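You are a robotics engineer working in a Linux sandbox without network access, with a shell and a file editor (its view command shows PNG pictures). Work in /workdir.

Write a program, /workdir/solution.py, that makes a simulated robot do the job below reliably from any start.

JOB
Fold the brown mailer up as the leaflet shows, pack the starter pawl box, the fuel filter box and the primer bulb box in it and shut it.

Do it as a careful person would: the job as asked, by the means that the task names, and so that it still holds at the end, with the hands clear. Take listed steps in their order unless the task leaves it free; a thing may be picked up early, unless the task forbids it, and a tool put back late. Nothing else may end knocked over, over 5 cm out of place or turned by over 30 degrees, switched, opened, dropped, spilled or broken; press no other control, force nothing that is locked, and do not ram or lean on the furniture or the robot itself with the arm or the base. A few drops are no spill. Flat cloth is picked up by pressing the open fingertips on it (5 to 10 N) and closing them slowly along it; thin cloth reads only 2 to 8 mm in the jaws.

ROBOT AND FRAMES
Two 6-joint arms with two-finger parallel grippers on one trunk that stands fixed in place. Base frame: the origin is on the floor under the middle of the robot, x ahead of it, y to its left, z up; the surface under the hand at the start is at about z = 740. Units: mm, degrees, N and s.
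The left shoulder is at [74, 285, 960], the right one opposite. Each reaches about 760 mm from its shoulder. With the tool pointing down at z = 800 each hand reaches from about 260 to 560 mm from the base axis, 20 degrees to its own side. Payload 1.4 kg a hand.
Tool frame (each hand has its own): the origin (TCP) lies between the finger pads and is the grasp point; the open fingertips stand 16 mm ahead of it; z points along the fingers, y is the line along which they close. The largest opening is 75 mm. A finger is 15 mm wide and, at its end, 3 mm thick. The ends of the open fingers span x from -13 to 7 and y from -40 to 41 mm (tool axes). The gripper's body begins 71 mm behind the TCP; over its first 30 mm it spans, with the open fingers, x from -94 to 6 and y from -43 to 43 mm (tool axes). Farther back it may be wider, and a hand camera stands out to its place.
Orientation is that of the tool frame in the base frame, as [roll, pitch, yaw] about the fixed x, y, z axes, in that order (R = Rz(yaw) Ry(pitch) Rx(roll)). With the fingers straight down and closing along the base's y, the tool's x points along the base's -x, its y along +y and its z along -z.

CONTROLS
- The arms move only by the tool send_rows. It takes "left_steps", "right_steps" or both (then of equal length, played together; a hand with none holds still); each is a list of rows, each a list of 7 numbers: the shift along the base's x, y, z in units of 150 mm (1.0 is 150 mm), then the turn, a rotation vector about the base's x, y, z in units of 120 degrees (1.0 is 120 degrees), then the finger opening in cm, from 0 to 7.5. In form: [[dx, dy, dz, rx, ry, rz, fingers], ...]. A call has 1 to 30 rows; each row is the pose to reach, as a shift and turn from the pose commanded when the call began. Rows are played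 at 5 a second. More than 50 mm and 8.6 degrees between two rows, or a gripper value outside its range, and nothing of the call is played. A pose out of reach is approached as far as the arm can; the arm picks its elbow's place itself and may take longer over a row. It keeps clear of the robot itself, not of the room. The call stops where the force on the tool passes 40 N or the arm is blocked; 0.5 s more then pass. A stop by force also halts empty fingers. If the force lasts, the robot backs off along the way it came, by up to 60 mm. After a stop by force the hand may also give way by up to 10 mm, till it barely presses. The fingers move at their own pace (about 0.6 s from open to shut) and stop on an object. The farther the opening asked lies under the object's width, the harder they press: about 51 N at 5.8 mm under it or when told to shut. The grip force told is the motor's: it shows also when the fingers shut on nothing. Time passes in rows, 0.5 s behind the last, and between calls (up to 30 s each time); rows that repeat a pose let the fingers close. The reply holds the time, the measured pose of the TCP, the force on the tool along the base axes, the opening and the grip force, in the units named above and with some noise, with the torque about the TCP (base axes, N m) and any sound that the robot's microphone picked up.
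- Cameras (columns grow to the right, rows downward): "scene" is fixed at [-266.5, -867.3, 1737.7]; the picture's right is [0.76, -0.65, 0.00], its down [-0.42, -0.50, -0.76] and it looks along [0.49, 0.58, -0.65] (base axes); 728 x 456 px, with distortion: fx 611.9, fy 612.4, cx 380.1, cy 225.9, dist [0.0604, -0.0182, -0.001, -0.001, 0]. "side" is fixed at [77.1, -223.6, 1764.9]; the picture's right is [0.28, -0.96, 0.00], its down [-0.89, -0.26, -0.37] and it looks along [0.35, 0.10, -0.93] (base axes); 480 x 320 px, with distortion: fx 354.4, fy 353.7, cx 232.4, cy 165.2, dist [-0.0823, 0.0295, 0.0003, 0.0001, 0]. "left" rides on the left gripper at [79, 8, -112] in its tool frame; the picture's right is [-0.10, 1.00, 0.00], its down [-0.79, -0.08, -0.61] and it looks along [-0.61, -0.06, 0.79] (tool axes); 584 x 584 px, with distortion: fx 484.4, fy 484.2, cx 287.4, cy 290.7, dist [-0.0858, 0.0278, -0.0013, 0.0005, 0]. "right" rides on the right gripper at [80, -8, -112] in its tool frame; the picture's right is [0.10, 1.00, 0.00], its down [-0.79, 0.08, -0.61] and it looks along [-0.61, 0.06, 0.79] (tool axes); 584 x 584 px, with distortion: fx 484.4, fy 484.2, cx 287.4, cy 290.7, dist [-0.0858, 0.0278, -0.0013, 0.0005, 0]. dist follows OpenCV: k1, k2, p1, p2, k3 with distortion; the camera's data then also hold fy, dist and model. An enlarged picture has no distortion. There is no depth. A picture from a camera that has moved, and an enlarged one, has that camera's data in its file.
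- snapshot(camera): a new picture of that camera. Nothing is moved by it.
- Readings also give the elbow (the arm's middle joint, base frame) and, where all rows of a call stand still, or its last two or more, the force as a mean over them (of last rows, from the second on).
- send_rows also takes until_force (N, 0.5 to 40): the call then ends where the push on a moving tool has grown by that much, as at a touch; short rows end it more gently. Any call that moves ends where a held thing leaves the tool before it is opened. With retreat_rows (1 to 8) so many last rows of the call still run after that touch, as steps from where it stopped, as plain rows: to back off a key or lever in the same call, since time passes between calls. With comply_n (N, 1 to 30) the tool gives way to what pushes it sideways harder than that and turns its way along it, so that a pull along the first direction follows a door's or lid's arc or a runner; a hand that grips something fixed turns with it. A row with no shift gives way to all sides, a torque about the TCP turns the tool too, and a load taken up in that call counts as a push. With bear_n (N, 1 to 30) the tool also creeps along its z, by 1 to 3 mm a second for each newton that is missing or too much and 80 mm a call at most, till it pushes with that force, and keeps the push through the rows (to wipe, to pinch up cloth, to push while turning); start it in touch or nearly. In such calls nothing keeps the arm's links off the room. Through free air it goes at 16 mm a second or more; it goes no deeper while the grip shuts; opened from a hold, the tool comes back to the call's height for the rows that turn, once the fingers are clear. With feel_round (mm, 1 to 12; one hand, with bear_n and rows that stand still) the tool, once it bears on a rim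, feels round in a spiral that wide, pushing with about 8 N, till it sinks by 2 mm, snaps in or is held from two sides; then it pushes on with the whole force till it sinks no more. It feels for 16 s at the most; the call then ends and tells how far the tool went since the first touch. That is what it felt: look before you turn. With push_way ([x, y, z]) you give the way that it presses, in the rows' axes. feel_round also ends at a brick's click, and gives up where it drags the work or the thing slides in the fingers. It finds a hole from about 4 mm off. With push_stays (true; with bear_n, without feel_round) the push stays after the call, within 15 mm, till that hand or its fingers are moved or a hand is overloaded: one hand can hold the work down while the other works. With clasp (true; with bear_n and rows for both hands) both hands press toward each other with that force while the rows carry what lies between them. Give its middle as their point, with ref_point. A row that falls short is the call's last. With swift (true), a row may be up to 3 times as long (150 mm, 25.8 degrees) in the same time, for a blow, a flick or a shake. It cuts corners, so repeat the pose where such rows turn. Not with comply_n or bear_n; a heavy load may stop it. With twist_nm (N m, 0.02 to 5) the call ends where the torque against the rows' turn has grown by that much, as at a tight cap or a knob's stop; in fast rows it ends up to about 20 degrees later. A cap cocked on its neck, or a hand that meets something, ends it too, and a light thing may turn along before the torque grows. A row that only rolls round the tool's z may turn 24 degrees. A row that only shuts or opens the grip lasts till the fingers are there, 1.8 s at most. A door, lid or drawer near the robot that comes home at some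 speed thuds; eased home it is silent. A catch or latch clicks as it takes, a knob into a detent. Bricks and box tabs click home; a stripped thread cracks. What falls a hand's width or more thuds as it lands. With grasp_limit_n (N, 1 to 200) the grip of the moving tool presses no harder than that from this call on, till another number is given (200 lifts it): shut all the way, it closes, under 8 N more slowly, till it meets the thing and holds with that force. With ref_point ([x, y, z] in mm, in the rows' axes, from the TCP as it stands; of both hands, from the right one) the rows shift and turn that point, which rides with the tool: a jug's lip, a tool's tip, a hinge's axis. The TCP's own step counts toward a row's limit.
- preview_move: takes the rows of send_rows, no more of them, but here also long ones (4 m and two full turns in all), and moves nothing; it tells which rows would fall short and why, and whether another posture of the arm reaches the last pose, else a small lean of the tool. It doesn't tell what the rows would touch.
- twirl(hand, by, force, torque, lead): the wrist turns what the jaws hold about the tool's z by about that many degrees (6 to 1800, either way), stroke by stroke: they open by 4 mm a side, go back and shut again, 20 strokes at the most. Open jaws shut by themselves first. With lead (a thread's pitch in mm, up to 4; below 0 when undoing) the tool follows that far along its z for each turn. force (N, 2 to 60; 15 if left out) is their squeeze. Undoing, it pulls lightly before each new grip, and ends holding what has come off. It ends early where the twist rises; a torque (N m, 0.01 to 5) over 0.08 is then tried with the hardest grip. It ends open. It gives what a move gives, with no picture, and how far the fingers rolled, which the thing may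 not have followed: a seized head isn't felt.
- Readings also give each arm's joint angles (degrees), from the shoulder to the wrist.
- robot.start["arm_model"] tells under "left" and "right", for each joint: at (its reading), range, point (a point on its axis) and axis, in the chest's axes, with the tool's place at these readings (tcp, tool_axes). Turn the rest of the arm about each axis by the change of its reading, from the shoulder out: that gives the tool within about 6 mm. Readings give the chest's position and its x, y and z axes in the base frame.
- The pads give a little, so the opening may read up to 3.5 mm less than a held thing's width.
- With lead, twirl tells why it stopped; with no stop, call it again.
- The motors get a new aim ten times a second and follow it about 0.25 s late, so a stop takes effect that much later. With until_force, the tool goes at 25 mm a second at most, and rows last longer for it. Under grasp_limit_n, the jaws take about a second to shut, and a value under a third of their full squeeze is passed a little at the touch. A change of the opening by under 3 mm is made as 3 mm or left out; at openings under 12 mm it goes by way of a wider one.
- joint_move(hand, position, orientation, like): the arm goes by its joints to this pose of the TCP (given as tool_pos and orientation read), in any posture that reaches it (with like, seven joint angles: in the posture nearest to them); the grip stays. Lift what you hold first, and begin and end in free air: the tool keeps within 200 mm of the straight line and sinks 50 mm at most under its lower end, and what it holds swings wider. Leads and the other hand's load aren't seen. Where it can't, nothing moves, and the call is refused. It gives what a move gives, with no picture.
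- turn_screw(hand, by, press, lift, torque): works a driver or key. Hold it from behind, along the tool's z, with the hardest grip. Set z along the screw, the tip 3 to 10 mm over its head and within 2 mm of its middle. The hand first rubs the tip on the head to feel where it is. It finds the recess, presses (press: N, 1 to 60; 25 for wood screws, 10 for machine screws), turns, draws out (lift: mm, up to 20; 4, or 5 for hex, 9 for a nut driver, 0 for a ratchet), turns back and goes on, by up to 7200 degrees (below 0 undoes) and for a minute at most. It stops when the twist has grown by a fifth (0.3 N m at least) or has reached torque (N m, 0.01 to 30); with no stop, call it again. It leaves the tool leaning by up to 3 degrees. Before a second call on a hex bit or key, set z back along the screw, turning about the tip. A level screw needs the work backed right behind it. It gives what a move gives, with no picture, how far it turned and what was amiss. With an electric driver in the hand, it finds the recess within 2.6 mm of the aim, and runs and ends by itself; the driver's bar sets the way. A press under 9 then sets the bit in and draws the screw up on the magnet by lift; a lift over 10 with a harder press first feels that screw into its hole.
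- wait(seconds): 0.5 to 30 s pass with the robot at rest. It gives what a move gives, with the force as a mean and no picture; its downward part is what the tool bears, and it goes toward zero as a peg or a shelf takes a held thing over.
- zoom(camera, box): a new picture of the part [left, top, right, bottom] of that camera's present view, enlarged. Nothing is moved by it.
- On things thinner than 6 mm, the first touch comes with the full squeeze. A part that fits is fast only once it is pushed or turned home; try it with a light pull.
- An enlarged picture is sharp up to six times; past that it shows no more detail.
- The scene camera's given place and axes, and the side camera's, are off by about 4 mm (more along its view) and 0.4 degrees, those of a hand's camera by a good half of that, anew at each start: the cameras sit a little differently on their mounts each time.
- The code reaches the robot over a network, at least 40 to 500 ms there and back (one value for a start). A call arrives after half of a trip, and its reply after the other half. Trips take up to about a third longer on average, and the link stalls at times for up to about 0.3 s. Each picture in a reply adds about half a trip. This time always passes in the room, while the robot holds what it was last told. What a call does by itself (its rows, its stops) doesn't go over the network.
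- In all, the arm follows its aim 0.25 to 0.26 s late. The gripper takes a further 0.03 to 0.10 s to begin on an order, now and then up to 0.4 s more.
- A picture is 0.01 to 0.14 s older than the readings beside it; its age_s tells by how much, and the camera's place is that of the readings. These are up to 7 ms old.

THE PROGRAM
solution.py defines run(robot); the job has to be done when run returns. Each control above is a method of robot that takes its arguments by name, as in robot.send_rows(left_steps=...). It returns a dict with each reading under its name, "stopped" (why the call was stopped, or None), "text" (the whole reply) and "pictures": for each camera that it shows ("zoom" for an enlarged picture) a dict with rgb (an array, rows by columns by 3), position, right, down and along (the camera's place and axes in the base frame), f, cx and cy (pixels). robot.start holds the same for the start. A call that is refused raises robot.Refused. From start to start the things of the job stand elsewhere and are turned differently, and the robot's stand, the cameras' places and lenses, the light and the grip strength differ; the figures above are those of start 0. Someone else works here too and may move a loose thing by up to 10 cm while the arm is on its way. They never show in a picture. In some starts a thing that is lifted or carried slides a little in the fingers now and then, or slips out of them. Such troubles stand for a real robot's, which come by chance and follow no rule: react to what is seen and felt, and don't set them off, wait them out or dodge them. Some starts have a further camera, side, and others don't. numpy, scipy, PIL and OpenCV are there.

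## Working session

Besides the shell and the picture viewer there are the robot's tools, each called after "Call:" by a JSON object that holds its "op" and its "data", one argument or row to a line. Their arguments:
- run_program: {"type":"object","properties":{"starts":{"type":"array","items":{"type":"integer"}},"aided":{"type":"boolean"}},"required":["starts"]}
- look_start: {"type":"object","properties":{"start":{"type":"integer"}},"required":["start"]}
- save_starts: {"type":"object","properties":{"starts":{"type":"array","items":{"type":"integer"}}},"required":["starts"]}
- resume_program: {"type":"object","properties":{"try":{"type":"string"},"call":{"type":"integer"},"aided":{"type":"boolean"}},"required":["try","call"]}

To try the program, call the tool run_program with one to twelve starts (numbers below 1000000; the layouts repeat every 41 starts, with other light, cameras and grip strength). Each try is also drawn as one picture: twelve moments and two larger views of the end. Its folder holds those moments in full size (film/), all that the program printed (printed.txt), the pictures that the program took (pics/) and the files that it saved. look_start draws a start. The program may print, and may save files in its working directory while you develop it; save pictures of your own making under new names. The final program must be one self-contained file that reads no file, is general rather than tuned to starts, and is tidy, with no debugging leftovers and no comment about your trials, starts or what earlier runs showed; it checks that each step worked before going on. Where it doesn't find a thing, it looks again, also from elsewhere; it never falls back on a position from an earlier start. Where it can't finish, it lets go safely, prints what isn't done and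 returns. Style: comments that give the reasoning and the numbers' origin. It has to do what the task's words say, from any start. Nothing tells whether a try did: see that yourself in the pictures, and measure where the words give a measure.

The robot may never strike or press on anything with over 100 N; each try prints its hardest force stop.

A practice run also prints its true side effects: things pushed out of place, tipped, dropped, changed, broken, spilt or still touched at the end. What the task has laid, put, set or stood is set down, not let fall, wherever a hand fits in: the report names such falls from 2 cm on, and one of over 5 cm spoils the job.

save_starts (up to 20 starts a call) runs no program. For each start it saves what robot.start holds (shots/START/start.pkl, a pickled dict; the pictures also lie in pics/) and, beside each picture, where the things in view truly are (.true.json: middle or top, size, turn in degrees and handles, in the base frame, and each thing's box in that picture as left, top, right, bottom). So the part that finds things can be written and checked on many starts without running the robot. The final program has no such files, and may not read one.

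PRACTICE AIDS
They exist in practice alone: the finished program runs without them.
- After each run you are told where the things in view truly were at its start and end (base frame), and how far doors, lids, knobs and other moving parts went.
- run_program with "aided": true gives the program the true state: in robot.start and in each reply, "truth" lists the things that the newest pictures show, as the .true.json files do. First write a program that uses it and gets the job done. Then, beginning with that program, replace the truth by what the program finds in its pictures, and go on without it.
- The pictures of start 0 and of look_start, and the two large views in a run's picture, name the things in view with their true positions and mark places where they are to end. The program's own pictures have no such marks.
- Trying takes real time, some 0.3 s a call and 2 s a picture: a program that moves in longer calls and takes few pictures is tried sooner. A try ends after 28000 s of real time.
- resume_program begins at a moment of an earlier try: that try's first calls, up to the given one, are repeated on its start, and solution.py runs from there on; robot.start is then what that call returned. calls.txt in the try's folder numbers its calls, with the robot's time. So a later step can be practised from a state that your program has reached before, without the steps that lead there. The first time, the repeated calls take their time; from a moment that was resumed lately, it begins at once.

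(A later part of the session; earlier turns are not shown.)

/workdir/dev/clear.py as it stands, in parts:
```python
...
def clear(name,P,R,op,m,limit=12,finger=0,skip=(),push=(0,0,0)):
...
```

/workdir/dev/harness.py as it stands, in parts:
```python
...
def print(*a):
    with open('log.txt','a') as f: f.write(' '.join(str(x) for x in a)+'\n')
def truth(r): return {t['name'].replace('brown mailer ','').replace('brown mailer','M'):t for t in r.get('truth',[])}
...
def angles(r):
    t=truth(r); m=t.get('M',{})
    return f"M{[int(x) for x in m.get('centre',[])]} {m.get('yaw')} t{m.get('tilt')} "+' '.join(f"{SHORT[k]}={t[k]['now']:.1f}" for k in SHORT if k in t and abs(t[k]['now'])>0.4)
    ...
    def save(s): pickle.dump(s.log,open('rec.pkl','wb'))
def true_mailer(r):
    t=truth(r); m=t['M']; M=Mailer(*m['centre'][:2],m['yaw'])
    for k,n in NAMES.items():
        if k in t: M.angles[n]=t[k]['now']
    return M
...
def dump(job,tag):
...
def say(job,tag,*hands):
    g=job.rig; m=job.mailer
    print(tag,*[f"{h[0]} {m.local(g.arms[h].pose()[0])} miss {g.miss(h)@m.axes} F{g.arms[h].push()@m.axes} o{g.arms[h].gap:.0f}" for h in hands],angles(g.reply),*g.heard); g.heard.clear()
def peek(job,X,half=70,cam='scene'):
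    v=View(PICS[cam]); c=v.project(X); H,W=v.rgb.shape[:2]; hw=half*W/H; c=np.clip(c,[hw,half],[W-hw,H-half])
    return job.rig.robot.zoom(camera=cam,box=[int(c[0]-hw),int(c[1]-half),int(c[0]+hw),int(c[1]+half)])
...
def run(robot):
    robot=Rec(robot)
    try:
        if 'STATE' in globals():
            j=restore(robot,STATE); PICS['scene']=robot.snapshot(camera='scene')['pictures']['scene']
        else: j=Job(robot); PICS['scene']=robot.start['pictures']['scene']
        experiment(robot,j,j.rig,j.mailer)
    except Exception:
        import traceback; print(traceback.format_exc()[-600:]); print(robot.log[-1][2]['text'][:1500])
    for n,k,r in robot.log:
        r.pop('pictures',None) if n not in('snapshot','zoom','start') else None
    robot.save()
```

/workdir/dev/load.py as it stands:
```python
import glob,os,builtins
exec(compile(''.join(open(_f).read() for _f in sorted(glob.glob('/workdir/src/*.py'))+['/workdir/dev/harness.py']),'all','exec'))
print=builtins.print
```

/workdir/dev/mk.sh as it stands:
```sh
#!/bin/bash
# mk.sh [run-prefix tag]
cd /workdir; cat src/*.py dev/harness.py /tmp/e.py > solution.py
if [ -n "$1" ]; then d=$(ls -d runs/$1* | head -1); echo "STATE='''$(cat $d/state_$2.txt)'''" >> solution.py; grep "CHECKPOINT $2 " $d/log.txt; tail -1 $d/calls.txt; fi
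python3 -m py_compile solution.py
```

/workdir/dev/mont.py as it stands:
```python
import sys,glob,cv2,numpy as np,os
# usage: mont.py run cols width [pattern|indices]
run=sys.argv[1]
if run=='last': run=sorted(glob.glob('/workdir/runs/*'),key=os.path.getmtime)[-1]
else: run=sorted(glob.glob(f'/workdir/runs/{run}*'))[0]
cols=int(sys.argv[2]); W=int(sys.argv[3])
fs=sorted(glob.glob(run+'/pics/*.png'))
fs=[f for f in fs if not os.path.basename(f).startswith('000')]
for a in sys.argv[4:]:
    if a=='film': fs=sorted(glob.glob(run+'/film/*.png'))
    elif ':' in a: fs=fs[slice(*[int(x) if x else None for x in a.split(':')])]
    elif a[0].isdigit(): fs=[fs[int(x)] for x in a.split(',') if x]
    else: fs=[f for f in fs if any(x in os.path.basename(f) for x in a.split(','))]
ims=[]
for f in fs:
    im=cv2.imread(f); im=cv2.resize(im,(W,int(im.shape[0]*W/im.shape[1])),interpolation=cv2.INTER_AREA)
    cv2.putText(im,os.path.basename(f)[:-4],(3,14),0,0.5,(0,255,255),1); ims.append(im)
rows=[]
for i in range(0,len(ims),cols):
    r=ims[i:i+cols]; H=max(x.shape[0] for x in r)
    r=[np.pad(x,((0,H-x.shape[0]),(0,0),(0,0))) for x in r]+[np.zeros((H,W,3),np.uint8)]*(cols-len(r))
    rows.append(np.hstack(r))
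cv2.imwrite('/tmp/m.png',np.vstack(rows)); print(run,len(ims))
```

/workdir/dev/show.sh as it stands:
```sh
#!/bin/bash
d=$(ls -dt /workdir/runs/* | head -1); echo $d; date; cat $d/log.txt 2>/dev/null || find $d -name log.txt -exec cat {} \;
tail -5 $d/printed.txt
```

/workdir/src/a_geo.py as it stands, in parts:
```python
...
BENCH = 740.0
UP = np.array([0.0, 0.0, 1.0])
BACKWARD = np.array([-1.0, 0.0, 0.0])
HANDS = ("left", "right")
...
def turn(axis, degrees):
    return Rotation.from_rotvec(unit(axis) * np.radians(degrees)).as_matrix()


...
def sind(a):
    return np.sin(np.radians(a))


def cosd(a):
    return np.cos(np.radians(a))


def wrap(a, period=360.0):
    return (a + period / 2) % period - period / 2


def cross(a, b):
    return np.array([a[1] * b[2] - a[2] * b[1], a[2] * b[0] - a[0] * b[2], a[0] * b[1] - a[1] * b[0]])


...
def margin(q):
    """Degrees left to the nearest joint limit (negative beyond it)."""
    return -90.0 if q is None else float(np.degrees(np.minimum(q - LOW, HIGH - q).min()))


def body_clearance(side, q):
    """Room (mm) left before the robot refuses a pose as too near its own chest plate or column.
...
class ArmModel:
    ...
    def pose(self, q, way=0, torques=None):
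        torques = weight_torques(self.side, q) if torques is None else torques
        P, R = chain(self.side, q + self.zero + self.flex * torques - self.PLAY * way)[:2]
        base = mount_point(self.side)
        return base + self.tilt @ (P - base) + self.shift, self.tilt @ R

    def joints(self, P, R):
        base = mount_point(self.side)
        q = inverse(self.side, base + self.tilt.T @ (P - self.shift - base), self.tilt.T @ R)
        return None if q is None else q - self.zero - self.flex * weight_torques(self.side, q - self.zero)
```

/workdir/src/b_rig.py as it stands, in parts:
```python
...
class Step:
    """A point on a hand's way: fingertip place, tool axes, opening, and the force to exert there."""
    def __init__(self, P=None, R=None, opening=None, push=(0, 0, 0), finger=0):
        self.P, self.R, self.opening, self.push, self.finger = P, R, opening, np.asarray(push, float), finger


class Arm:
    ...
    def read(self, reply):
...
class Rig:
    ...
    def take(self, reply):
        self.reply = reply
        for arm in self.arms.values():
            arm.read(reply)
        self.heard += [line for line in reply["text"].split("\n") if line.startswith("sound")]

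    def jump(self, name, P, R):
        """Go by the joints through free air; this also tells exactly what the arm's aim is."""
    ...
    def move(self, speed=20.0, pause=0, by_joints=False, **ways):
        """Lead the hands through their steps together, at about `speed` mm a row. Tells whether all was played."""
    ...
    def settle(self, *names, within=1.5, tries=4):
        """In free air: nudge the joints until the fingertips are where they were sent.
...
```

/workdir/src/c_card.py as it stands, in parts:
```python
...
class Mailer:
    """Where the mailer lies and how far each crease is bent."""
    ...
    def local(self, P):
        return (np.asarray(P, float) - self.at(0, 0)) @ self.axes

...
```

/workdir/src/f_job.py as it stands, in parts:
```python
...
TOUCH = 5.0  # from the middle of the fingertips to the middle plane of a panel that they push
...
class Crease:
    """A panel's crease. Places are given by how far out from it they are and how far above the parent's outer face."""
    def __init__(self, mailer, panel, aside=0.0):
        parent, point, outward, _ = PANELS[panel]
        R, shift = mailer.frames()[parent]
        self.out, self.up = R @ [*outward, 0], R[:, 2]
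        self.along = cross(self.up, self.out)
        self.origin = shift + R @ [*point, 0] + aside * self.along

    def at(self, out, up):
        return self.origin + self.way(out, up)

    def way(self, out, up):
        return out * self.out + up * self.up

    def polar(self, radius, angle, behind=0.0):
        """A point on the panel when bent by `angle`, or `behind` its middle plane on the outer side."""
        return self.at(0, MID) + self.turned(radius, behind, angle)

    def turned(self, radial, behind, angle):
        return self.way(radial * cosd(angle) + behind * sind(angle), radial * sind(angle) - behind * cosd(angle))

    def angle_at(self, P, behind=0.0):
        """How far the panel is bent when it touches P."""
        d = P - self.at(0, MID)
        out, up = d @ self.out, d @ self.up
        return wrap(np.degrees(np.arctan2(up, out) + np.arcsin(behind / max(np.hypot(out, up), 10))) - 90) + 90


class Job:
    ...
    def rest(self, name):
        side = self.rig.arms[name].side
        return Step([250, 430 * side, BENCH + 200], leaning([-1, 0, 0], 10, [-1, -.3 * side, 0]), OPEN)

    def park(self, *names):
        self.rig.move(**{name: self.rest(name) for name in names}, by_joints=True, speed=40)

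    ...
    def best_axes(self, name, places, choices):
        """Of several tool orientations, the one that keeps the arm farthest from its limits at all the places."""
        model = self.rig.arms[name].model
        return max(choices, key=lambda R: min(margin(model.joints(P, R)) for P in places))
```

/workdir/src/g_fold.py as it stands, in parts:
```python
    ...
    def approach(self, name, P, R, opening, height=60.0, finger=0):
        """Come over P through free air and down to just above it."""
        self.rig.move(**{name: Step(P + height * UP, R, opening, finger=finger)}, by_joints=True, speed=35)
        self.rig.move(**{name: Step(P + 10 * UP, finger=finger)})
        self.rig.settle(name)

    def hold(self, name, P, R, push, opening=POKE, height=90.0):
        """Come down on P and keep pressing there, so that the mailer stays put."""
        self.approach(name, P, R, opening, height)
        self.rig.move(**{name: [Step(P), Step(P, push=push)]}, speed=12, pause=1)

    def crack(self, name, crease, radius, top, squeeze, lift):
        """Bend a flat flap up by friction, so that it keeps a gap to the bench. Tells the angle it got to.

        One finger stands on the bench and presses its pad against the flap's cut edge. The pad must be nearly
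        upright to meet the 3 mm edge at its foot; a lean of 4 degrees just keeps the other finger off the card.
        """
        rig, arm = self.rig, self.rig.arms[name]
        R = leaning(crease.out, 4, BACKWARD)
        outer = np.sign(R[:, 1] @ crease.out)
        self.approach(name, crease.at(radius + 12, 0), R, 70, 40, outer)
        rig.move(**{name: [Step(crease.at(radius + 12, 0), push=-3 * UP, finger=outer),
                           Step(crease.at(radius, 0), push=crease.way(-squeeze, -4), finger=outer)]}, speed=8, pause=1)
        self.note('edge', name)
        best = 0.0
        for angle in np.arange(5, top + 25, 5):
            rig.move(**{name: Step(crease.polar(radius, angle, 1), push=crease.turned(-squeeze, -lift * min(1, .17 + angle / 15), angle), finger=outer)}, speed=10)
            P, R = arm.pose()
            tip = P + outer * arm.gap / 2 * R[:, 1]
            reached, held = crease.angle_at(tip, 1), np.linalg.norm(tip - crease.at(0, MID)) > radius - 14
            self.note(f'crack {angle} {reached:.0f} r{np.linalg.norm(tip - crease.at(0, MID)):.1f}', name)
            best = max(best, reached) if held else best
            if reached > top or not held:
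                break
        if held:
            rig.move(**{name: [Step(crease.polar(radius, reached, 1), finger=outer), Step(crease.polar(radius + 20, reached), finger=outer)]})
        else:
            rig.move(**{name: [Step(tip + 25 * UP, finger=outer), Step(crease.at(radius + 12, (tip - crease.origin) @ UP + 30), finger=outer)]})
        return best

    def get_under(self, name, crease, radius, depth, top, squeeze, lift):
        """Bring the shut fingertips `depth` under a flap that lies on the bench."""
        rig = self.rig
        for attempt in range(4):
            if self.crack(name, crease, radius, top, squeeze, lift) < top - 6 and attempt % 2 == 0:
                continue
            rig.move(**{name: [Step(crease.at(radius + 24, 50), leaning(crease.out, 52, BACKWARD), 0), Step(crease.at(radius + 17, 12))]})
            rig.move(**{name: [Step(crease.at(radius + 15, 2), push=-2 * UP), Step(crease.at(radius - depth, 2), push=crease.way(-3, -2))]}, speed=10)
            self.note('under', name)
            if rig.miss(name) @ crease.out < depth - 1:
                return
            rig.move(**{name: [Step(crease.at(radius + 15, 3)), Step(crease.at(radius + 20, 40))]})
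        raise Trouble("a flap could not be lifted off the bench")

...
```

```bash
cd /workdir; python3 - <<'E'
s=open('src/f_job.py').read()
s=s.replace('''        self.out, self.up = R @ [*outward, 0], R[:, 2]
        self.along = cross(self.up, self.out)
        self.origin = shift + R @ [*point, 0] + aside * self.along
''','''        self.out, self.up, self.along = R @ [*outward, 0], R[:, 2], R @ [abs(outward[1]), abs(outward[0]), 0]
        self.origin = shift + R @ [*point, 0] + aside * self.along

    def leaning(self, degrees):
        """Tool axes for a hand that leans outward, square to the crease, with its camera toward the robot."""
        return leaning(self.out, degrees, self.along * np.sign(self.along @ BACKWARD))
''')
open('src/f_job.py','w').write(s)
s=open('src/g_fold.py').read()
s=s.replace("leaning(crease.out, 4, BACKWARD)","crease.leaning(4)").replace("leaning(crease.out, 52, BACKWARD)","crease.leaning(52)")
open('src/g_fold.py','w').write(s)
E
cat > /tmp/t.py <<'E'
exec(open('/workdir/dev/clear.py').read())
m=Mailer(410,0,180,dict(front=80,frontearL=-7,frontearR=-7)); c=Crease(m,'front',-28)
for v in(-25,-15,-5):
  for t in(0,10,15,20): print(v,t,clear('left',m.at(-28,v,4.8),c.leaning(t),4,m,skip=['floor']),'|',clear('left',m.at(-28,v,4.8),turn(c.out,-10)@c.leaning(t),4,m,skip=['floor']))
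print('pose A ears (right hand)')
m=Mailer(400,0,-90,dict(front=80,back=78,lid=0))
def earR(lean,az): # lean toward direction az (0=+u, 90=front)
    w=m.way(cosd(az),-sind(az)); return leaning(w,lean,m.way(-sind(az),-cosd(az)))
for ear,sg,opts in (('frontearR',-1,[(30,0),(45,0),(45,20),(50,40)]),('backearR',1,[(50,0),(50,20),(50,45),(60,30)])):
  for lean,az in opts:
    print(ear,lean,az)
    for a in (-10,20,60,100,135,165):
      m.angles[ear]=a; c=Crease(m,ear,sg*(56.5+30)); P=c.polar(36,a,8)
      print('   ',a,m.local(P).round(),clear('right',P,earR(lean,az),0,m,limit=8))
    m.angles[ear]=90
E
python3 /tmp/t.py
```

```text
-25 0 m27/27 b174  | m45/45 b149 
-25 10 m39/39 b174 front:3(f+ x-30 z-60..-66) frontearL:3(f+ x-69 z-60..-64) | m56/56 b149 front:2(f+ x1 z-60..-68) frontearL:10(f+ x-74 z-58..-58)
-25 15 m44/44 b173 front:0(f+ x-30 z-56..-68) frontearL:0(f+ x-76 z-56..-66) | m61/61 b149 front:0(f+ x-15 z-56..-68) frontearL:6(f+ x-73 z-58..-58)
-25 20 m49/49 b172 front:0(f+ x-28 z-48..-70) frontearL:0(f+ x-78 z-56..-68) | m65/65 b150 front:0(f+ x-24 z-48..-72) frontearL:3(f+ x-74 z-58..-58)
-15 0 m25/25 b174  | m43/43 b149 
-15 10 m38/38 b174 front:7(rack x-31 z-74..-74) frontearL:9(rack x-70 z-74..-74) | m55/55 b149 front:5(rack x5 z-74..-74)
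-15 15 m44/44 b173 front:4(rack x-28 z-74..-74) frontearL:6(rack x-69 z-68..-74) | m60/60 b149 front:2(rack x5 z-74..-74) frontearL:11(f+ x-74 z-58..-60)
-15 20 m49/49 b172 front:0(f+ x-30 z-70..-72) frontearL:0(f+ x-68 z-68..-72) | m65/65 b150 front:0(f+ x-0 z-68..-74) frontearL:6(f+ x-76 z-60..-62)
-5 0 m23/23 b174  | m42/42 b149 
-5 10 m37/37 b174 front:11(rack x-31 z-74..-74) | m54/54 b149 front:10(rack x5 z-74..-74)
-5 15 m43/43 b173 front:4(rack x-28 z-74..-74) frontearL:5(rack x-67 z-74..-74) | m59/59 b149 front:3(rack x3 z-74..-74)
-5 20 m48/48 b172 front:0(rack x-28 z-74..-74) frontearL:0(rack x-75 z-74..-74) | m64/64 b150 front:0(rack x-8 z-74..-74) frontearL:12(rack x-78 z-74..-74)
pose A ears (right hand)
frontearR 30 0
    -10 [129. -76.  29.] m47/47 b65 frontearR:0(f+ x-6 z-0..-22)
    20 [131. -57.  32.] m52/52 b84 frontearR:0(f+ x-9 z-0..-20)
    60 [120. -35.  36.] m59/59 b106 frontearR:0(f+ x-13 z-4..-14)
    100 [ 97. -25.  37.] m60/60 b115 frontearR:3(f+ x7 z0..0) wingR:4(f+ x-96 z-64..-68)
    135 [ 75. -31.  36.] m60/60 b110 frontearR:0(f+ x7 z0..-2) wingR:8(f- x-96 z-64..-68)
    165 [ 62. -45.  34.] m59/59 b96 frontearR:0(f+ x7 z0..-4)
frontearR 45 0
    -10 [129. -76.  29.] m44/44 b58 frontearR:0(f+ x-6 z0..-22)
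    20 [131. -57.  32.] m43/43 b77 frontearR:0(f+ x-9 z-0..-20)
    60 [120. -35.  36.] m44/44 b100 frontearR:2(f+ x-10 z-0..-10)
    100 [ 97. -25.  37.] m44/44 b109 frontearR:3(f+ x7 z-0..-0) wingR:4(f+ x-96 z-64..-68)
    135 [ 75. -31.  36.] m45/45 b103 frontearR:0(f+ x7 z-0..-0) wingR:7(f+ x-96 z-64..-68)
    165 [ 62. -45.  34.] m46/46 b89 frontearR:0(f+ x7 z0..-2)
frontearR 45 20
    -10 [129. -76.  29.] m27/27 b28 frontearR:0(f+ x-8 z-0..-22)
    20 [131. -57.  32.] m32/32 b47 frontearR:0(f+ x-11 z-0..-18)
    60 [120. -35.  36.] m37/37 b70 frontearR:3(f+ x-6 z-0..-0)
    100 [ 97. -25.  37.] m40/40 b79 frontearR:1(f+ x7 z-0..-0)
    135 [ 75. -31.  36.] m39/39 b74 frontearR:0(f+ x7 z0..-2)
    165 [ 62. -45.  34.] m36/36 b59 front:0(f- x7 z-34..-40) frontearR:0(f+ x7 z0..-42)
frontearR 50 40
    -10 [129. -76.  29.] m10/10 b6 frontearR:0(f+ x-11 z0..-18)
    20 [131. -57.  32.] m14/14 b25 frontearR:2(f+ x-10 z0..-10)
    60 [120. -35.  36.] m20/20 b47 frontearR:3(f+ x7 z0..0)
    100 [ 97. -25.  37.] m23/23 b57 frontearR:0(f+ x7 z0..0)
    135 [ 75. -31.  36.] m23/23 b51 front:5(f- x7 z-34..-38) frontearR:0(f+ x7 z0..-8)
    165 [ 62. -45.  34.] m21/21 b37 front:0(f+ x2 z-18..-46) frontearR:0(f+ x3 z-0..-46)
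backearR 50 0
    -10 [129.  77.  28.] m38/38 b209 backearR:0(f+ x5 z0..-22)
    20 [131.  58.  32.] m38/38 b190 backearR:0(f+ x7 z0..-20)
    60 [120.  36.  36.] m38/38 b169 backearR:1(f+ x7 z0..0)
    100 [97. 27. 39.] m39/39 b160 backearR:4(f+ x-6 z0..0) wingR:0(f+ x-50 z-46..-91)
    135 [75. 32. 37.] m39/39 b165 back:2(f+ x-34 z-32..-34) lid:5(f+ x-33 z-30..-34) backearR:1(f+ x-19 z0..-28) wingR:0(f+ x-43 z-36..-109)
    165 [62. 46. 34.] m40/40 b179 back:0(f+ x-21 z-14..-42) lid:0(f+ x-25 z-32..-50) backearR:0(f+ x-16 z-2..-42) wingR:0(f+ x-28 z-42..-115)
backearR 50 20
    -10 [129.  77.  28.] m43/43 b176 backearR:0(f+ x3 z0..-22)
    20 [131.  58.  32.] m43/43 b157 backearR:0(f+ x7 z0..-20)
    60 [120.  36.  36.] m44/44 b136 backearR:0(f+ x7 z0..-2)
    100 [97. 27. 39.] m46/46 b127 backearR:3(f+ x7 z0..0) wingR:7(rack x-65 z-74..-74)
    135 [75. 32. 37.] m48/48 b132 backearR:3(f+ x-6 z0..0) wingR:0(f+ x-59 z-48..-91)
    165 [62. 46. 34.] m48/48 b146 back:0(f+ x-30 z-24..-34) lid:1(f+ x-30 z-30..-32) backearR:0(f+ x-24 z-4..-34) wingR:0(f+ x-43 z-34..-98)
backearR 50 45
    -10 [129.  77.  28.] m44/44 b155 backearR:0(f+ x-1 z-2..-20)
    20 [131.  58.  32.] m39/39 b137 backearR:0(f+ x4 z0..-20)
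    60 [120.  36.  36.] m34/34 b116 backearR:0(f+ x7 z0..-16)
    100 [97. 27. 39.] m32/32 b107 backearR:1(f+ x7 z0..0)
    135 [75. 32. 37.] m35/35 b112 backearR:5(f+ x0 z0..0)
    165 [62. 46. 34.] m39/39 b125 backearR:2(f+ x-7 z0..-2) wingR:0(rack x-80 z-74..-74)
backearR 60 30
    -10 [129.  77.  28.] m41/41 b158 backearR:0(f+ x1 z-2..-20)
    20 [131.  58.  32.] m40/40 b139 backearR:0(f+ x6 z0..-22)
    60 [120.  36.  36.] m41/41 b118 backearR:0(f+ x7 z0..-2)
    100 [97. 27. 39.] m38/38 b108 backearR:3(f+ x7 z0..0)
    135 [75. 32. 37.] m40/40 b114 backearR:4(f+ x-6 z-0..-0)
    165 [62. 46. 34.] m44/44 b127 back:4(f+ x-32 z-28..-32) backearR:2(f+ x-8 z0..-6) wingR:0(rack x-58 z-56..-84)
```

```bash
cd /workdir; cat >> src/g_fold.py <<'E'

    def pinch_pose(self, mailer, aside, camera):
        """Fingertips astride the standing front wall, 28 mm down from its top."""
        crease = Crease(mailer, "front", aside)
        angle = mailer.angles["front"]
        return crease.polar(35, angle), leaning(crease.out, 90 - angle, camera * crease.along)

    def carry(self, goal):
        """Take the mailer by its front wall and slide it toward `goal`, as far as one hold allows."""
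        rig, m = self.rig, self.mailer
        change = np.array([goal.x - m.x, goal.y - m.y, wrap(goal.yaw - m.yaw)])
        stages = [Mailer(*([m.x, m.y, m.yaw] + f * change), m.angles) for f in np.linspace(0, 1, 11)]

        def merit(choice):
            arm, room = rig.arms[choice[0]], []
            for stage in stages:
                q = arm.model.joints(*self.pinch_pose(stage, *choice[1:]))
                if margin(q) < 6 or body_clearance(arm.side, q) < 12:
                    break
                room.append(margin(q))
            return len(room), min(room, default=0)

        choice = max(((name, aside, camera) for name in HANDS for aside in (-45, 45) for camera in (-1, 1)), key=merit)
        name, count = choice[0], merit(choice)[0]
        poses = [self.pinch_pose(stage, *choice[1:]) for stage in stages[:count]]
        P, R = poses[0]
        rig.move(**{name: Step(P + 70 * UP, R, 40)}, by_joints=True, speed=35)
        rig.move(**{name: Step(P)})
        rig.settle(name)
        rig.move(**{name: Step(opening=0)}, grasp_limit_n=25)
        self.note(f'pinched {choice} {count}', name)
        rig.move(**{name: [Step(P + 3 * UP, R) for P, R in poses]}, speed=18)
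        rig.settle(name)
        self.note('carried', name)
        self.mailer = stages[count - 1]
        rig.move(**{name: Step(opening=30)}, pause=1)
        rig.move(**{name: Step(poses[-1][0] + 70 * UP)})
        self.park(name)
        return count == len(stages)

    def hold_floor(self, name, push=15.0):
        """Press on the floor between the standing walls; leaning toward the robot keeps the hand off the lid."""
        m, side = self.mailer, self.rig.arms[name].side
        self.hold(name, m.at(-52 * side, -22, 4), leaning(m.way(0, -1), 17, m.way(0, -1)), -push * UP, height=100)

    def lift_off(self, name):
        P = self.rig.arms[name].step.P
        self.rig.move(**{name: [Step(P), Step(P + 100 * UP)]})

    def side_axes(self, name, lean, forward):
        """Tool axes that lean out to the hand's own side of the mailer, turned by `forward` toward its front."""
        m, s = self.mailer, -self.rig.arms[name].side
        return leaning(m.way(s * cosd(forward), -sind(forward)), lean, m.way(-s * sind(forward), -cosd(forward)))

    def fold_ear(self, name, wall):
        """Push an ear round until it lies against its wall; it springs back to about a right angle."""
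        rig, m = self.rig, self.mailer
        ear = wall + "ear" + ("R" if name == "right" else "L")
        crease = Crease(m, ear, 86.5 if wall == "back" else -86.5)
        lean, forward = (50, [10, 20, 55]) if wall == "back" else (40, [0, 5, 10])
        path = [Step(crease.polar(36, a, 8), self.side_axes(name, lean, np.interp(a, [0, 70, 165], forward)), push=crease.turned(0, -f, a))
                for a, f in ((-15, 0), (10, 2), (35, 3), (60, 2.5), (85, 2), (110, 2), (135, 2), (155, 2.5), (172, 4))]
        start = crease.at(40, -34)
        rig.move(**{name: Step(start + m.way(-rig.arms[name].side * 50, 0, 60), path[0].R, 0)}, by_joints=True, speed=35)
        rig.move(**{name: Step(start + 35 * crease.out)})
        rig.move(**{name: Step(start)})
        self.note('start', name)
        for step in path:
            rig.move(**{name: step}, speed=12)
            self.note(f'{ear} {crease.angle_at(rig.arms[name].pose()[0], 8):.0f}', name)
        rig.move(**{name: [Step(crease.polar(40, 160, 8)), Step(crease.polar(40, 150, 8) + 50 * UP), Step(m.at(-rig.arms[name].side * 170, -20, 110))]})
        self.note('done', name)
E
cat > /tmp/e.py <<'E'
def shift_box(j,name,t,goal):
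    g=j.rig; c=np.array(t['centre']); a=t['yaw']; d=np.array([cosd(a),sind(a),0]); P=np.r_[c[:2],BENCH+6]
    R=j.best_axes(name,[P,goal],[leaning(d,0,s*d) for s in(1,-1)])
    j.approach(name,P+25*UP,R,66,60); g.move(**{name:Step(P)}); g.move(**{name:Step(opening=0)},grasp_limit_n=10); say(j,'box',name)
    g.move(**{name:[Step(P+60*UP),Step(goal+60*UP),Step(goal)]}); g.move(**{name:Step(opening=66)}); g.move(**{name:Step(goal+90*UP)})
def experiment(robot,j,g,m):
    F,B='left','right'
    robot.snapshot(camera='side')
    j.lift_off(F); say(j,'off',F)
    robot.snapshot(camera='side'); g.take(robot.wait(seconds=.5))
    m=j.mailer=true_mailer(g.reply)
    c=Crease(m,'front',-20); b=Crease(m,'back',-20)
    g.move(**{F:[Step(c.at(60,110)),Step(c.polar(48,50,12),c.leaning(55),0)],B:[Step(b.at(80,60),b.leaning(55)),Step(b.polar(48,40,12))]})
    for a,f in ((70,1),(85,2),(100,3),(115,4),(130,5),(142,8),(150,13)):
        t=np.interp(a,[70,130],[55,70])
        g.move(**{n:Step(k.polar(48,a,TOUCH),k.leaning(t),push=k.turned(0,-f,a)) for n,k in ((F,c),(B,b))},speed=12); say(j,f'squeeze {a}',F,B)
    robot.snapshot(camera='side')
    g.move(**{n:[Step(k.polar(48,a,TOUCH),push=k.turned(0,-f,a)) for a,f in ((145,5),(120,3),(95,1),(70,0))]+[Step(k.at(110,60))] for n,k in ((F,c),(B,b))},speed=14); say(j,'released',F,B)
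    g.move(**{F:Step(c.at(140,120)),B:Step(b.at(220,120))}); j.park(F,B)
    T=[truth(robot.start),truth(g.reply)]
    shift_box(j,'left',dict(centre=[390,234,752],yaw=-103),np.array([420,470,BENCH+6]))
    shift_box(j,'left',dict(centre=[261,216,752],yaw=105),np.array([310,470,BENCH+6]))
    j.park(F)
    robot.snapshot(camera='side'); g.take(robot.wait(seconds=.5)); j.mailer=true_mailer(g.reply); say(j,'walls')
    for k in range(3):
        if j.carry(Mailer(405,0,-90)): break
    robot.snapshot(camera='side'); g.take(robot.wait(seconds=.5)); say(j,'A'); print(j.mailer.x,j.mailer.y,j.mailer.yaw); j.mailer=true_mailer(g.reply)
    peek(j,j.mailer.at(0,0,60),110)
    dump(j,'A')
    j.hold_floor('left'); say(j,'hold','left')
    j.fold_ear('right','back'); j.fold_ear('right','front'); j.park('right')
    robot.snapshot(camera='side');peek(j,j.mailer.at(0,0,60),110)
    dump(j,'earsR')
E
dev/mk.sh 041 walls; tail -4 runs/041_start2/calls.txt
```

```text
CHECKPOINT walls clock 215.9 calls 41
118 215.9 s wait
115 209.5 s zoom
116 213.9 s send_rows
117 214.4 s snapshot
118 215.9 s wait
```

Call:
{"op": "resume_program", "data": {
  "try": "041_start2",
  "call": 118,
  "aided": true
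}}

```text
start 2: the program ran to its end; ended at 295 s after 37 calls; force stops 0; side effects: none; picture: runs/044_start2/film.png
truly, at the start (base frame, mm): brown mailer middle [376.0, -56.0, 741.0], turned 164.0 degrees; starter pawl box middle [261.0, 216.0, 751.0], turned 105.0 degrees; brown mailer inside top [375.0, -60.0, 743.0], turned 164.0 degrees; fuel filter box middle [390.0, 234.0, 752.0], turned -103.0 degrees; primer bulb box middle [212.0, -384.0, 750.0], turned -133.0 degrees; brown mailer right front ear middle [285.0, 60.0, 741.0], turned to -0.0 degrees (shut 90.0, open 0.0); brown mailer back wall middle [352.0, -141.0, 741.0], turned to -0.0 degrees (shut 90.0, open 0.0); brown mailer lid middle [328.0, -224.0, 741.0], turned to -0.0 degrees (shut 90.0, open 0.0); brown mailer right back ear middle [237.0, -106.0, 741.0], turned to 0.0 degrees (shut 90.0, open 0.0); brown mailer right lid wing middle [222.0, -194.0, 741.0], turned to 0.0 degrees (shut 90.0, open 0.0); brown mailer front wall middle [400.0, 28.0, 741.0], turned to 0.0 degrees (shut 90.0, open 0.0); brown mailer right outer wall middle [251.0, -20.0, 741.0], turned to -0.0 degrees (shut 90.0, open 0.0); brown mailer tuck flap middle [305.0, -303.0, 741.0], turned to -0.0 degrees (shut 90.0, open 0.0); brown mailer right wall top middle [217.0, -11.0, 741.0], turned to 0.0 degrees (shut 90.0, open 0.0); brown mailer right inner wall middle [185.0, -1.0, 741.0], turned to 0.0 degrees (shut 90.0, open 0.0); brown mailer left lid wing middle [434.0, -255.0, 741.0], turned to 0.0 degrees (shut 90.0, open 0.0)
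truly, at the end (base frame, mm): brown mailer middle [373.0, -55.0, 741.0], turned 165.0 degrees; starter pawl box middle [308.0, 466.0, 751.0], turned 105.0 degrees; brown mailer inside top [372.0, -59.0, 743.0], turned 165.0 degrees; fuel filter box middle [418.0, 472.0, 752.0], turned -103.0 degrees; primer bulb box middle [212.0, -384.0, 750.0], turned -133.0 degrees; brown mailer tuck flap middle [345.0, -158.0, 936.0], turned to -1.4 degrees (shut 90.0, open 0.0); brown mailer lid middle [351.0, -136.0, 856.0], turned to -2.9 degrees (shut 90.0, open 0.0); brown mailer right lid wing middle [245.0, -107.0, 857.0], turned to 1.1 degrees (shut 90.0, open 0.0); brown mailer left lid wing middle [458.0, -165.0, 856.0], turned to -0.0 degrees (shut 90.0, open 0.0); brown mailer back wall middle [357.0, -116.0, 772.0], turned to 77.7 degrees (shut 90.0, open 0.0); brown mailer right back ear middle [241.0, -84.0, 771.0], turned to -0.7 degrees (shut 90.0, open 0.0); brown mailer left back ear middle [473.0, -147.0, 771.0], turned to -0.7 degrees (shut 90.0, open 0.0); brown mailer right front ear middle [274.0, 37.0, 771.0], turned to -7.5 degrees (shut 90.0, open 0.0)
truly, parts that move: brown mailer right front ear turns from 90 (shut) to 0 (open) degrees: -0 at the start, -18.7 to -0 on the way, -7.5 at the end; brown mailer back wall turns from 90 (shut) to 0 (open) degrees: -0 at the start, -0 to 141 on the way, 77.7 at the end; brown mailer lid turns from 90 (shut) to 0 (open) degrees: -0 at the start, -16.6 to 21.4 on the way, -2.9 at the end; brown mailer right back ear turns from 90 (shut) to 0 (open) degrees: 0 at the start, -8.7 to 0.3 on the way, -0.7 at the end; brown mailer right lid wing turns from 90 (shut) to 0 (open) degrees: 0 at the start, 0 to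 1.1 on the way, 1.1 at the end; brown mailer front wall turns from 90 (shut) to 0 (open) degrees: 0 at the start, 0 to 145.2 on the way, 83.9 at the end; brown mailer right outer wall turns from 90 (shut) to 0 (open) degrees: -0 at the start, -0 to 0.5 on the way, 0 at the end; brown mailer tuck flap turns from 90 (shut) to 0 (open) degrees: -0 at the start, -1.8 to 5.9 on the way, -1.4 at the end
```

```bash
cd /workdir; dev/show.sh | cut -c1-250
```

```text
/workdir/runs/044_start2
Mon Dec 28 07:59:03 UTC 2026
off l [-27.1 -22.1  99.7] miss [ 0.9 -1.6 -5.3] F[-0.  -0.2  0.8] o4 M[372, -56, 741] 165.0 t0 F=64.6 B=69.9 L=-3.0 T=-1.4 RFe=-7.4 LFe=-7.4 Rw=1.1
squeeze 70 l [-17.9 -75.9  43.6] miss [ 2.1  1.8 -1.3] F[ 0.   0.3 -0.1] o0 r [-17.8  76.1  47.1] miss [ 2.2 -1.5  2.2] F[-0.3 -0.6 -0.2] o0 M[373, -56, 743] 165.0 t1 F=66.7 B=69.5 L=-3.0 T=-1.4 RFe=-7.4 LFe=-7.4 Rw=1.1
squeeze 85 l [-19.  -62.4  50.2] miss [1.  3.3 1.3] F[ 0.1  1.  -0.1] o0 r [-19.   65.   49.6] miss [ 1.  -0.7  0.8] F[-0.5 -1.8  0.6] o0 M[374, -55, 742] 165.0 t0 F=86.8 B=79.7 L=-3.0 T=-1.4 RFe=-7.4 LFe=-7.4 Rw=1.1
squeeze 100 l [-17.3 -50.2  48.1] miss [ 2.7  2.9 -1.5] F[ 0.2  1.5 -0.1] o0 r [-19.8  52.6  49.1] miss [ 0.2 -0.5 -0.6] F[-0.1 -2.7 -0.3] o0 M[374, -55, 741] 165.0 t0 F=100.9 B=93.3 L=-3.0 T=-1.4 RFe=-7.4 LFe=-7.4 Rw=1.1
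squeeze 115 l [-17.7 -38.8  44. ] miss [ 2.3  2.  -3.1] F[-0.   2.2 -0.6] o0 r [-19.8  40.7  44.3] miss [ 0.2 -0.  -2.8] F[ 0.2 -2.  -0.3] o0 M[374, -55, 741] 165.0 t0 F=115.0 B=107.9 L=-3.0 T=-1.4 RFe=-7.4 LFe=-7.4 Rw=1.1
squeeze 130 l [-18.1 -27.1  36.8] miss [ 1.9  2.4 -4.7] F[-0.8  2.6 -0.7] o0 r [-18.9  30.8  35.2] miss [ 1.1  1.3 -6.3] F[ 0.1 -2.6 -0.5] o0 M[374, -55, 741] 165.0 t0 F=132.4 B=125.4 L=-3.0 T=-1.4 RFe=-7.4 LFe=-7.4 Rw=1.1
squeeze 142 l [-17.4 -21.3  32. ] miss [ 2.6  0.5 -3. ] F[-0.6  4.6 -4.9] o0 r [-18.5  24.6  30.4] miss [ 1.5  2.8 -4.6] F[-0.7 -6.7 -4.5] o0 M[374, -55, 741] 165.0 t0 F=141.2 B=136.6 L=-2.9 T=-1.4 RFe=-9.9 RBe=-1.7 LFe=-9.9 LBe=-1.7 Rw=1.1
squeeze 150 l [-16.9 -18.4  31.3] miss [ 3.1 -1.   1.4] F[ -1.    7.4 -10.6] o0 r [-17.2  21.6  29.3] miss [ 2.8  4.2 -0.5] F[ -0.7 -10.5 -11.3] o0 M[374, -55, 741] 165.0 t0 F=144.6 B=140.6 L=-2.9 T=-1.4 RFe=-17.0 RBe=-7.0 LFe=-17.0 LBe=-7.0 Rw=1.1
released l [ -19.7 -165.7   60.2] miss [0.3 0.8 0.2] F[ 0.1 -0.4  0. ] o0 r [-18.6 165.9  59.6] miss [ 1.4 -0.6 -0.4] F[0.5 1.2 0.5] o0 M[373, -55, 741] 165.0 t0 F=83.9 B=77.7 L=-2.9 T=-1.4 RFe=-7.5 RBe=-0.7 LFe=-7.5 LBe=-0.7 Rw=1.1
box l [  60.9 -284.     3.7] miss [ 3.2  0.8 -2.3] F[0. 0. 0.] o33 M[373, -55, 741] 165.0 t0 F=83.9 L=-2.9 T=-1.4 RT=1.0 RI=1.0 RFe=-7.5 RBe=-0.7 LFe=-7.5 Rw=1.1
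box l [ 179.8 -234.6    3.5] miss [ 2.2 -0.5 -2.5] F[0. 0. 0.] o26 M[373, -55, 741] 165.0 t0 F=83.9 B=77.7 L=-2.9 T=-1.4 RT=1.0 RI=1.0 RFe=-7.5 RBe=-0.7 LFe=-7.5 Rw=1.1
walls M[373, -55, 741] 165.0 t0 B=77.7 L=-2.9 T=-1.4 RFe=-7.5 RBe=-0.7 LBe=-0.7 Rw=1.1
Traceback (most recent call last):
  File "solution.py", line 991, in run
    experiment(robot,j,j.rig,j.mailer)
    ~~~~~~~~~~^^^^^^^^^^^^^^^^^^^^^^^^
  File "solution.py", line 1022, in experiment
    if j.carry(Mailer(405,0,-90)): break
       ~~~~~~~^^^^^^^^^^^^^^^^^^^
  File "solution.py", line 866, in carry
    P, R = poses[0]
           ~~~~~^^^
IndexError: list index out of range

clock: 294.9
left_tool_pos: [248.9, 434.1, 958.8]
left_orientation: [-176.9, 11.6, -163.4]
left_ft_force: [1.0, 0.1, -0.1]
left_mean force: [0.67, 0.12, -0.87]
left_wrist_torque: [0.02, -0.03, -0.01]
left_opening: 75.0
left_grip_force: 0.1
left_joint angles: [-36.6, -8.8, 0.0, 116.6, 62.4, 83.2, -19.7]
left_elbow: [44.0, 288.0, 1221.1]
right_tool_pos: [244.5, -436.1, 956.7]
right_orientation: [179.9, 10.2, 163.2]
right_ft_force: [0.9, -0.3, 1.0]
right_mean force: [0.39, -0.47, 0.45]
right_wrist_torque: [0.05, 0.04, 0.03]
right_opening: 75.0
right_grip_force: 0.0
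right_joint angles: [-35.3, -9.0, 0.0, 117.2, 62.2, 86.7, -18.3]
right_elbow: [43.1, -288.0, 1221.1]
chest position: [-0.0, -0.1, 960.0]
chest axes: [[1.0, 0.0, 0.0], [0.0, 1.0, 0.0], [0.0, 0.0, 1.0]]
```

```bash
cd /workdir; python3 - <<'E'
s=open('dev/harness.py').read()
s=s.replace("def true_mailer(r):\n    t=truth(r); m=t['M']; M=Mailer(*m['centre'][:2],m['yaw'])","def true_mailer(r,old=None):\n    t=truth(r); m=t['M']; M=Mailer(*m['centre'][:2],m['yaw'],old and old.angles)")
s=s.replace("print(robot.log[-1][2]['text'][:1500])","print(robot.log[-1][2]['text'][:400])")
s+='''def look(j,tag='',cam='side'):
    j.rig.robot.snapshot(camera=cam); j.rig.take(j.rig.robot.wait(seconds=.5)); j.mailer=true_mailer(j.rig.reply,j.mailer); say(j,tag)
def adopt(j):
    for n,a in j.rig.arms.items(): a.read(j.rig.reply)
'''
open('dev/harness.py','w').write(s)
E
cat > /tmp/e.py <<'E'
def experiment(robot,j,g,m):
    g.take(robot.start)
    for n in HANDS: g.arms[n].opening=75.; s=j.rest(n); g.jump(n,s.P+[0,0,5],s.R)
    m.angles.update(front=84,back=78); look(j)
    for k in range(3):
        if j.carry(Mailer(405,0,-90)): break
    print(j.mailer.x,j.mailer.y,j.mailer.yaw); look(j,'A')
    peek(j,j.mailer.at(0,0,60),110)
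    dump(j,'A')
    j.hold_floor('left'); say(j,'hold','left')
    j.fold_ear('right','back'); j.fold_ear('right','front'); j.park('right')
    look(j,'ears');peek(j,j.mailer.at(0,0,60),110)
    dump(j,'earsR')
E
dev/mk.sh 041 walls; tail -2 runs/044_start2/calls.txt
```

```text
CHECKPOINT walls clock 215.9 calls 41
118 215.9 s wait
154 293.3 s snapshot
155 294.9 s wait
```

Call:
{"op": "resume_program", "data": {
  "try": "044_start2",
  "call": 155,
  "aided": true
}}

```text
start 2: the program ran to its end; ended at 296 s after 1 calls; force stops 0; side effects: none; picture: runs/045_start2/film.png
truly, at the start (base frame, mm): brown mailer middle [376.0, -56.0, 741.0], turned 164.0 degrees; starter pawl box middle [261.0, 216.0, 751.0], turned 105.0 degrees; brown mailer inside top [375.0, -60.0, 743.0], turned 164.0 degrees; fuel filter box middle [390.0, 234.0, 752.0], turned -103.0 degrees; primer bulb box middle [212.0, -384.0, 750.0], turned -133.0 degrees; brown mailer right front ear middle [285.0, 60.0, 741.0], turned to -0.0 degrees (shut 90.0, open 0.0); brown mailer back wall middle [352.0, -141.0, 741.0], turned to -0.0 degrees (shut 90.0, open 0.0); brown mailer lid middle [328.0, -224.0, 741.0], turned to -0.0 degrees (shut 90.0, open 0.0); brown mailer right back ear middle [237.0, -106.0, 741.0], turned to 0.0 degrees (shut 90.0, open 0.0); brown mailer right lid wing middle [222.0, -194.0, 741.0], turned to 0.0 degrees (shut 90.0, open 0.0); brown mailer front wall middle [400.0, 28.0, 741.0], turned to 0.0 degrees (shut 90.0, open 0.0); brown mailer right outer wall middle [251.0, -20.0, 741.0], turned to -0.0 degrees (shut 90.0, open 0.0); brown mailer tuck flap middle [305.0, -303.0, 741.0], turned to -0.0 degrees (shut 90.0,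 open 0.0); brown mailer right wall top middle [217.0, -11.0, 741.0], turned to 0.0 degrees (shut 90.0, open 0.0); brown mailer right inner wall middle [185.0, -1.0, 741.0], turned to 0.0 degrees (shut 90.0, open 0.0); brown mailer left lid wing middle [434.0, -255.0, 741.0], turned to 0.0 degrees (shut 90.0, open 0.0)
truly, at the end (base frame, mm): brown mailer middle [373.0, -55.0, 741.0], turned 165.0 degrees; starter pawl box middle [308.0, 466.0, 751.0], turned 105.0 degrees; brown mailer inside top [372.0, -59.0, 743.0], turned 165.0 degrees; fuel filter box middle [418.0, 472.0, 752.0], turned -103.0 degrees; primer bulb box middle [212.0, -384.0, 750.0], turned -133.0 degrees; brown mailer tuck flap middle [345.0, -158.0, 936.0], turned to -1.4 degrees (shut 90.0, open 0.0); brown mailer lid middle [351.0, -136.0, 856.0], turned to -2.9 degrees (shut 90.0, open 0.0); brown mailer right lid wing middle [245.0, -107.0, 857.0], turned to 1.1 degrees (shut 90.0, open 0.0); brown mailer left lid wing middle [458.0, -165.0, 856.0], turned to -0.0 degrees (shut 90.0, open 0.0); brown mailer back wall middle [357.0, -116.0, 772.0], turned to 77.7 degrees (shut 90.0, open 0.0); brown mailer right back ear middle [241.0, -84.0, 771.0], turned to -0.7 degrees (shut 90.0, open 0.0); brown mailer left back ear middle [473.0, -147.0, 771.0], turned to -0.7 degrees (shut 90.0, open 0.0); brown mailer right front ear middle [274.0, 37.0, 771.0], turned to -7.5 degrees (shut 90.0, open 0.0)
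truly, parts that move: brown mailer right front ear turns from 90 (shut) to 0 (open) degrees: -0 at the start, -18.7 to -0 on the way, -7.5 at the end; brown mailer back wall turns from 90 (shut) to 0 (open) degrees: -0 at the start, -0 to 141 on the way, 77.7 at the end; brown mailer lid turns from 90 (shut) to 0 (open) degrees: -0 at the start, -3 to -0 on the way, -2.9 at the end; brown mailer right back ear turns from 90 (shut) to 0 (open) degrees: 0 at the start, -8.7 to 0.3 on the way, -0.7 at the end; brown mailer right lid wing turns from 90 (shut) to 0 (open) degrees: 0 at the start, 0 to 1.1 on the way, 1.1 at the end; brown mailer front wall turns from 90 (shut) to 0 (open) degrees: 0 at the start, 0 to 145.2 on the way, 83.9 at the end; brown mailer right outer wall turns from 90 (shut) to 0 (open) degrees: -0 at the start, -0 to -0 on the way, 0 at the end; brown mailer tuck flap turns from 90 (shut) to 0 (open) degrees: -0 at the start, -1.4 to -0 on the way, -1.4 at the end
```

```bash
cd /workdir; dev/show.sh | cut -c1-250
```

```text
/workdir/runs/045_start2
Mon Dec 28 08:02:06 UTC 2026
~~^^^^^^^^^^^^^^^^^^^^^^^^
  File "solution.py", line 1003, in experiment
    for n in HANDS: g.arms[n].opening=75.; s=j.rest(n); g.jump(n,s.P+[0,0,5],s.R)
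                                                        ~~~~~~^^^^^^^^^^^^^^^^^^^
  File "solution.py", line 267, in jump
    q = arm.model.joints(np.asarray(P, float), R)
  File "solution.py", line 172, in joints
    q = inverse(self.side, base + self.tilt.T @ (P - self.shift - base), self.tilt.T @ R)
                                                 ~~^~~~~~~~~~~~
ValueError: operands could not be broadcast together with shapes (6,) (3,) 

taken
```

```bash
cd /workdir; python3 - <<'E'
s=open('src/b_rig.py').read()
s=s.replace("self.P, self.R, self.opening, self.push, self.finger = P, R, opening, np.asarray(push, float), finger","self.P, self.push = None if P is None else np.asarray(P, float), np.asarray(push, float)\n        self.R, self.opening, self.finger = R, opening, finger")
open('src/b_rig.py','w').write(s)
E
dev/mk.sh 041 walls
```

```text
CHECKPOINT walls clock 215.9 calls 41
118 215.9 s wait
```

Call:
{"op": "resume_program", "data": {
  "try": "044_start2",
  "call": 155,
  "aided": true
}}

```text
start 2: the program ran to its end; ended at 338 s after 23 calls; force stops 0; side effects: order is still touched; picture: runs/046_start2/film.png
truly, at the start (base frame, mm): brown mailer middle [376.0, -56.0, 741.0], turned 164.0 degrees; starter pawl box middle [261.0, 216.0, 751.0], turned 105.0 degrees; brown mailer inside top [375.0, -60.0, 743.0], turned 164.0 degrees; fuel filter box middle [390.0, 234.0, 752.0], turned -103.0 degrees; primer bulb box middle [212.0, -384.0, 750.0], turned -133.0 degrees; brown mailer right front ear middle [285.0, 60.0, 741.0], turned to -0.0 degrees (shut 90.0, open 0.0); brown mailer back wall middle [352.0, -141.0, 741.0], turned to -0.0 degrees (shut 90.0, open 0.0); brown mailer lid middle [328.0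, -224.0, 741.0], turned to -0.0 degrees (shut 90.0, open 0.0); brown mailer right back ear middle [237.0, -106.0, 741.0], turned to 0.0 degrees (shut 90.0, open 0.0); brown mailer right lid wing middle [222.0, -194.0, 741.0], turned to 0.0 degrees (shut 90.0, open 0.0); brown mailer front wall middle [400.0, 28.0, 741.0], turned to 0.0 degrees (shut 90.0, open 0.0); brown mailer right outer wall middle [251.0, -20.0, 741.0], turned to -0.0 degrees (shut 90.0, open 0.0); brown mailer tuck flap middle [305.0, -303.0, 741.0], turned to -0.0 degrees (shut 90.0, open 0.0); brown mailer right wall top middle [217.0, -11.0, 741.0], turned to 0.0 degrees (shut 90.0, open 0.0); brown mailer right inner wall middle [185.0, -1.0, 741.0], turned to 0.0 degrees (shut 90.0, open 0.0); brown mailer left lid wing middle [434.0, -255.0, 741.0], turned to 0.0 degrees (shut 90.0, open 0.0)
truly, at the end (base frame, mm): brown mailer middle [296.0, 163.0, 741.0], turned -173.0 degrees; starter pawl box middle [308.0, 466.0, 751.0], turned 105.0 degrees; brown mailer inside top [296.0, 159.0, 743.0], turned -173.0 degrees; fuel filter box middle [418.0, 472.0, 752.0], turned -103.0 degrees; primer bulb box middle [212.0, -384.0, 750.0], turned -133.0 degrees; brown mailer front wall middle [289.0, 223.0, 772.0], turned to 82.7 degrees (shut 90.0, open 0.0); brown mailer left front ear middle [407.0, 241.0, 771.0], turned to -7.5 degrees (shut 90.0, open 0.0); brown mailer left outer wall middle [425.0, 179.0, 741.0], turned to -0.0 degrees (shut 90.0, open 0.0); brown mailer back wall middle [303.0, 101.0, 772.0], turned to 78.0 degrees (shut 90.0, open 0.0); brown mailer left back ear middle [423.0, 115.0, 771.0], turned to -0.6 degrees (shut 90.0, open 0.0); brown mailer left wall top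 middle [460.0, 183.0, 742.0], turned to 0.2 degrees (shut 90.0, open 0.0); brown mailer left inner wall middle [494.0, 187.0, 742.0], turned to 0.2 degrees (shut 90.0, open 0.0); brown mailer lid middle [306.0, 82.0, 857.0], turned to -0.7 degrees (shut 90.0, open 0.0); brown mailer left lid wing middle [415.0, 95.0, 857.0], turned to -0.0 degrees (shut 90.0, open 0.0); brown mailer right front ear middle [169.0, 212.0, 771.0], turned to -7.3 degrees (shut 90.0, open 0.0); brown mailer right outer wall middle [167.0, 148.0, 742.0], turned to 0.2 degrees (shut 90.0, open 0.0)
truly, parts that move: brown mailer right front ear turns from 90 (shut) to 0 (open) degrees: -0 at the start, -7.5 to -0 on the way, -7.3 at the end; brown mailer back wall turns from 90 (shut) to 0 (open) degrees: -0 at the start, -0 to 98.7 on the way, 78 at the end; brown mailer lid turns from 90 (shut) to 0 (open) degrees: -0 at the start, -2.9 to 0.8 on the way, -0.7 at the end; brown mailer right back ear turns from 90 (shut) to 0 (open) degrees: 0 at the start, -0.7 to 0 on the way, -0.6 at the end; brown mailer right lid wing turns from 90 (shut) to 0 (open) degrees: 0 at the start, 0 to 1.1 on the way, 0.8 at the end; brown mailer front wall turns from 90 (shut) to 0 (open) degrees: 0 at the start, 0 to 83.4 on the way, 82.7 at the end; brown mailer right outer wall turns from 90 (shut) to 0 (open) degrees: -0 at the start, -0 to 0.2 on the way, 0.2 at the end; brown mailer tuck flap turns from 90 (shut) to 0 (open) degrees: -0 at the start, -1.4 to 0.1 on the way, 0.1 at the end
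```

```bash
cd /workdir; dev/show.sh | cut -c1-250;  python3 dev/mont.py last 2 640 zoom
```

```text
/workdir/runs/046_start2
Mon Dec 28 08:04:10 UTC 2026
 M[373, -55, 741] 165.0 t0 B=77.7 L=-2.9 T=-1.4 RFe=-7.5 RBe=-0.7 LBe=-0.7 Rw=1.1
pinched ('right', 45, 1) 11 r [ 46.2 -59.3  36.2] miss [ 1.2  0.8 -0.1] F[-0.1  0.1 -0.1] o18 M[342, 124, 741] 176.0 t0 F=83.3 B=96.5 L=0.5 RBe=-0.6 LBe=-0.6 Rw=1.1
carried r [30.2 -2.2 40.4] miss [0.5 0.2 1.1] F[ 0.1 -0.   0.3] o0 M[296, 163, 742] -173.0 t0 F=82.7 B=83.1 RBe=-0.6 LBe=-0.6 Rw=0.8
405.0 0.0 270.0
A M[296, 163, 741] -173.0 t0 F=82.7 B=78.0 L=-0.7 RT=0.9 RFe=-7.3 LFe=-7.5 Rw=0.8
CHECKPOINT A clock 328.8 calls 20
hold l [-51.6 -22.8   4.1] miss [ 0.4 -0.8  0.1] F[ -0.    1.  -15.4] o4 M[296, 163, 741] -173.0 t0 F=82.7 B=78.0 L=-0.7 RFe=-7.3 LFe=-7.5 LBe=-0.6
, by_joints) for name, leg in legs.items())
  File "solution.py", line 285, in <genexpr>
    count = max(self.length(name, *leg, speed, by_joints) for name, leg in legs.items())
                ~~~~~~~~~~~^^^^^^^^^^^^^^^^^^^^^^^^^^^^^^
  File "solution.py", line 309, in length
    angle = abs(self.solve(name, a.P, a.R) - self.solve(name, b.P, b.R)).max()
                                             ~~~~~~~~~~^^^^^^^^^^^^^^^^
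  File "solution.py", line 315, in solve
    raise Trouble(f"the {name} hand cannot reach {np.round(P)}")
<run_path>.Trouble: the right hand cannot reach [124.  44. 823.]

clock: 337.8
left_tool_pos: [338.7, 193.6, 758.6]
left_orientation: [179.7, 18.6, 95.5]
left_ft_force: [0.1, -0.3, 17.7]
left_wrist_torque: [0.06, 0.06, 0.0]
left_opening: 3.9
left_grip_force: 0.3
left_joint angles: [19.0, 23.7, 0.0, 131.9, 16.2, 73.3, -64.2]
left_elbow: [179.1, 258.9, 1202.0]
right_tool_pos: [243.8, -438.0, 956.5]
right_orientation: [179.9, 9.9, 163.2]
right_ft_force: [1.9, -0.5,
/workdir/runs/046_start2 1
```

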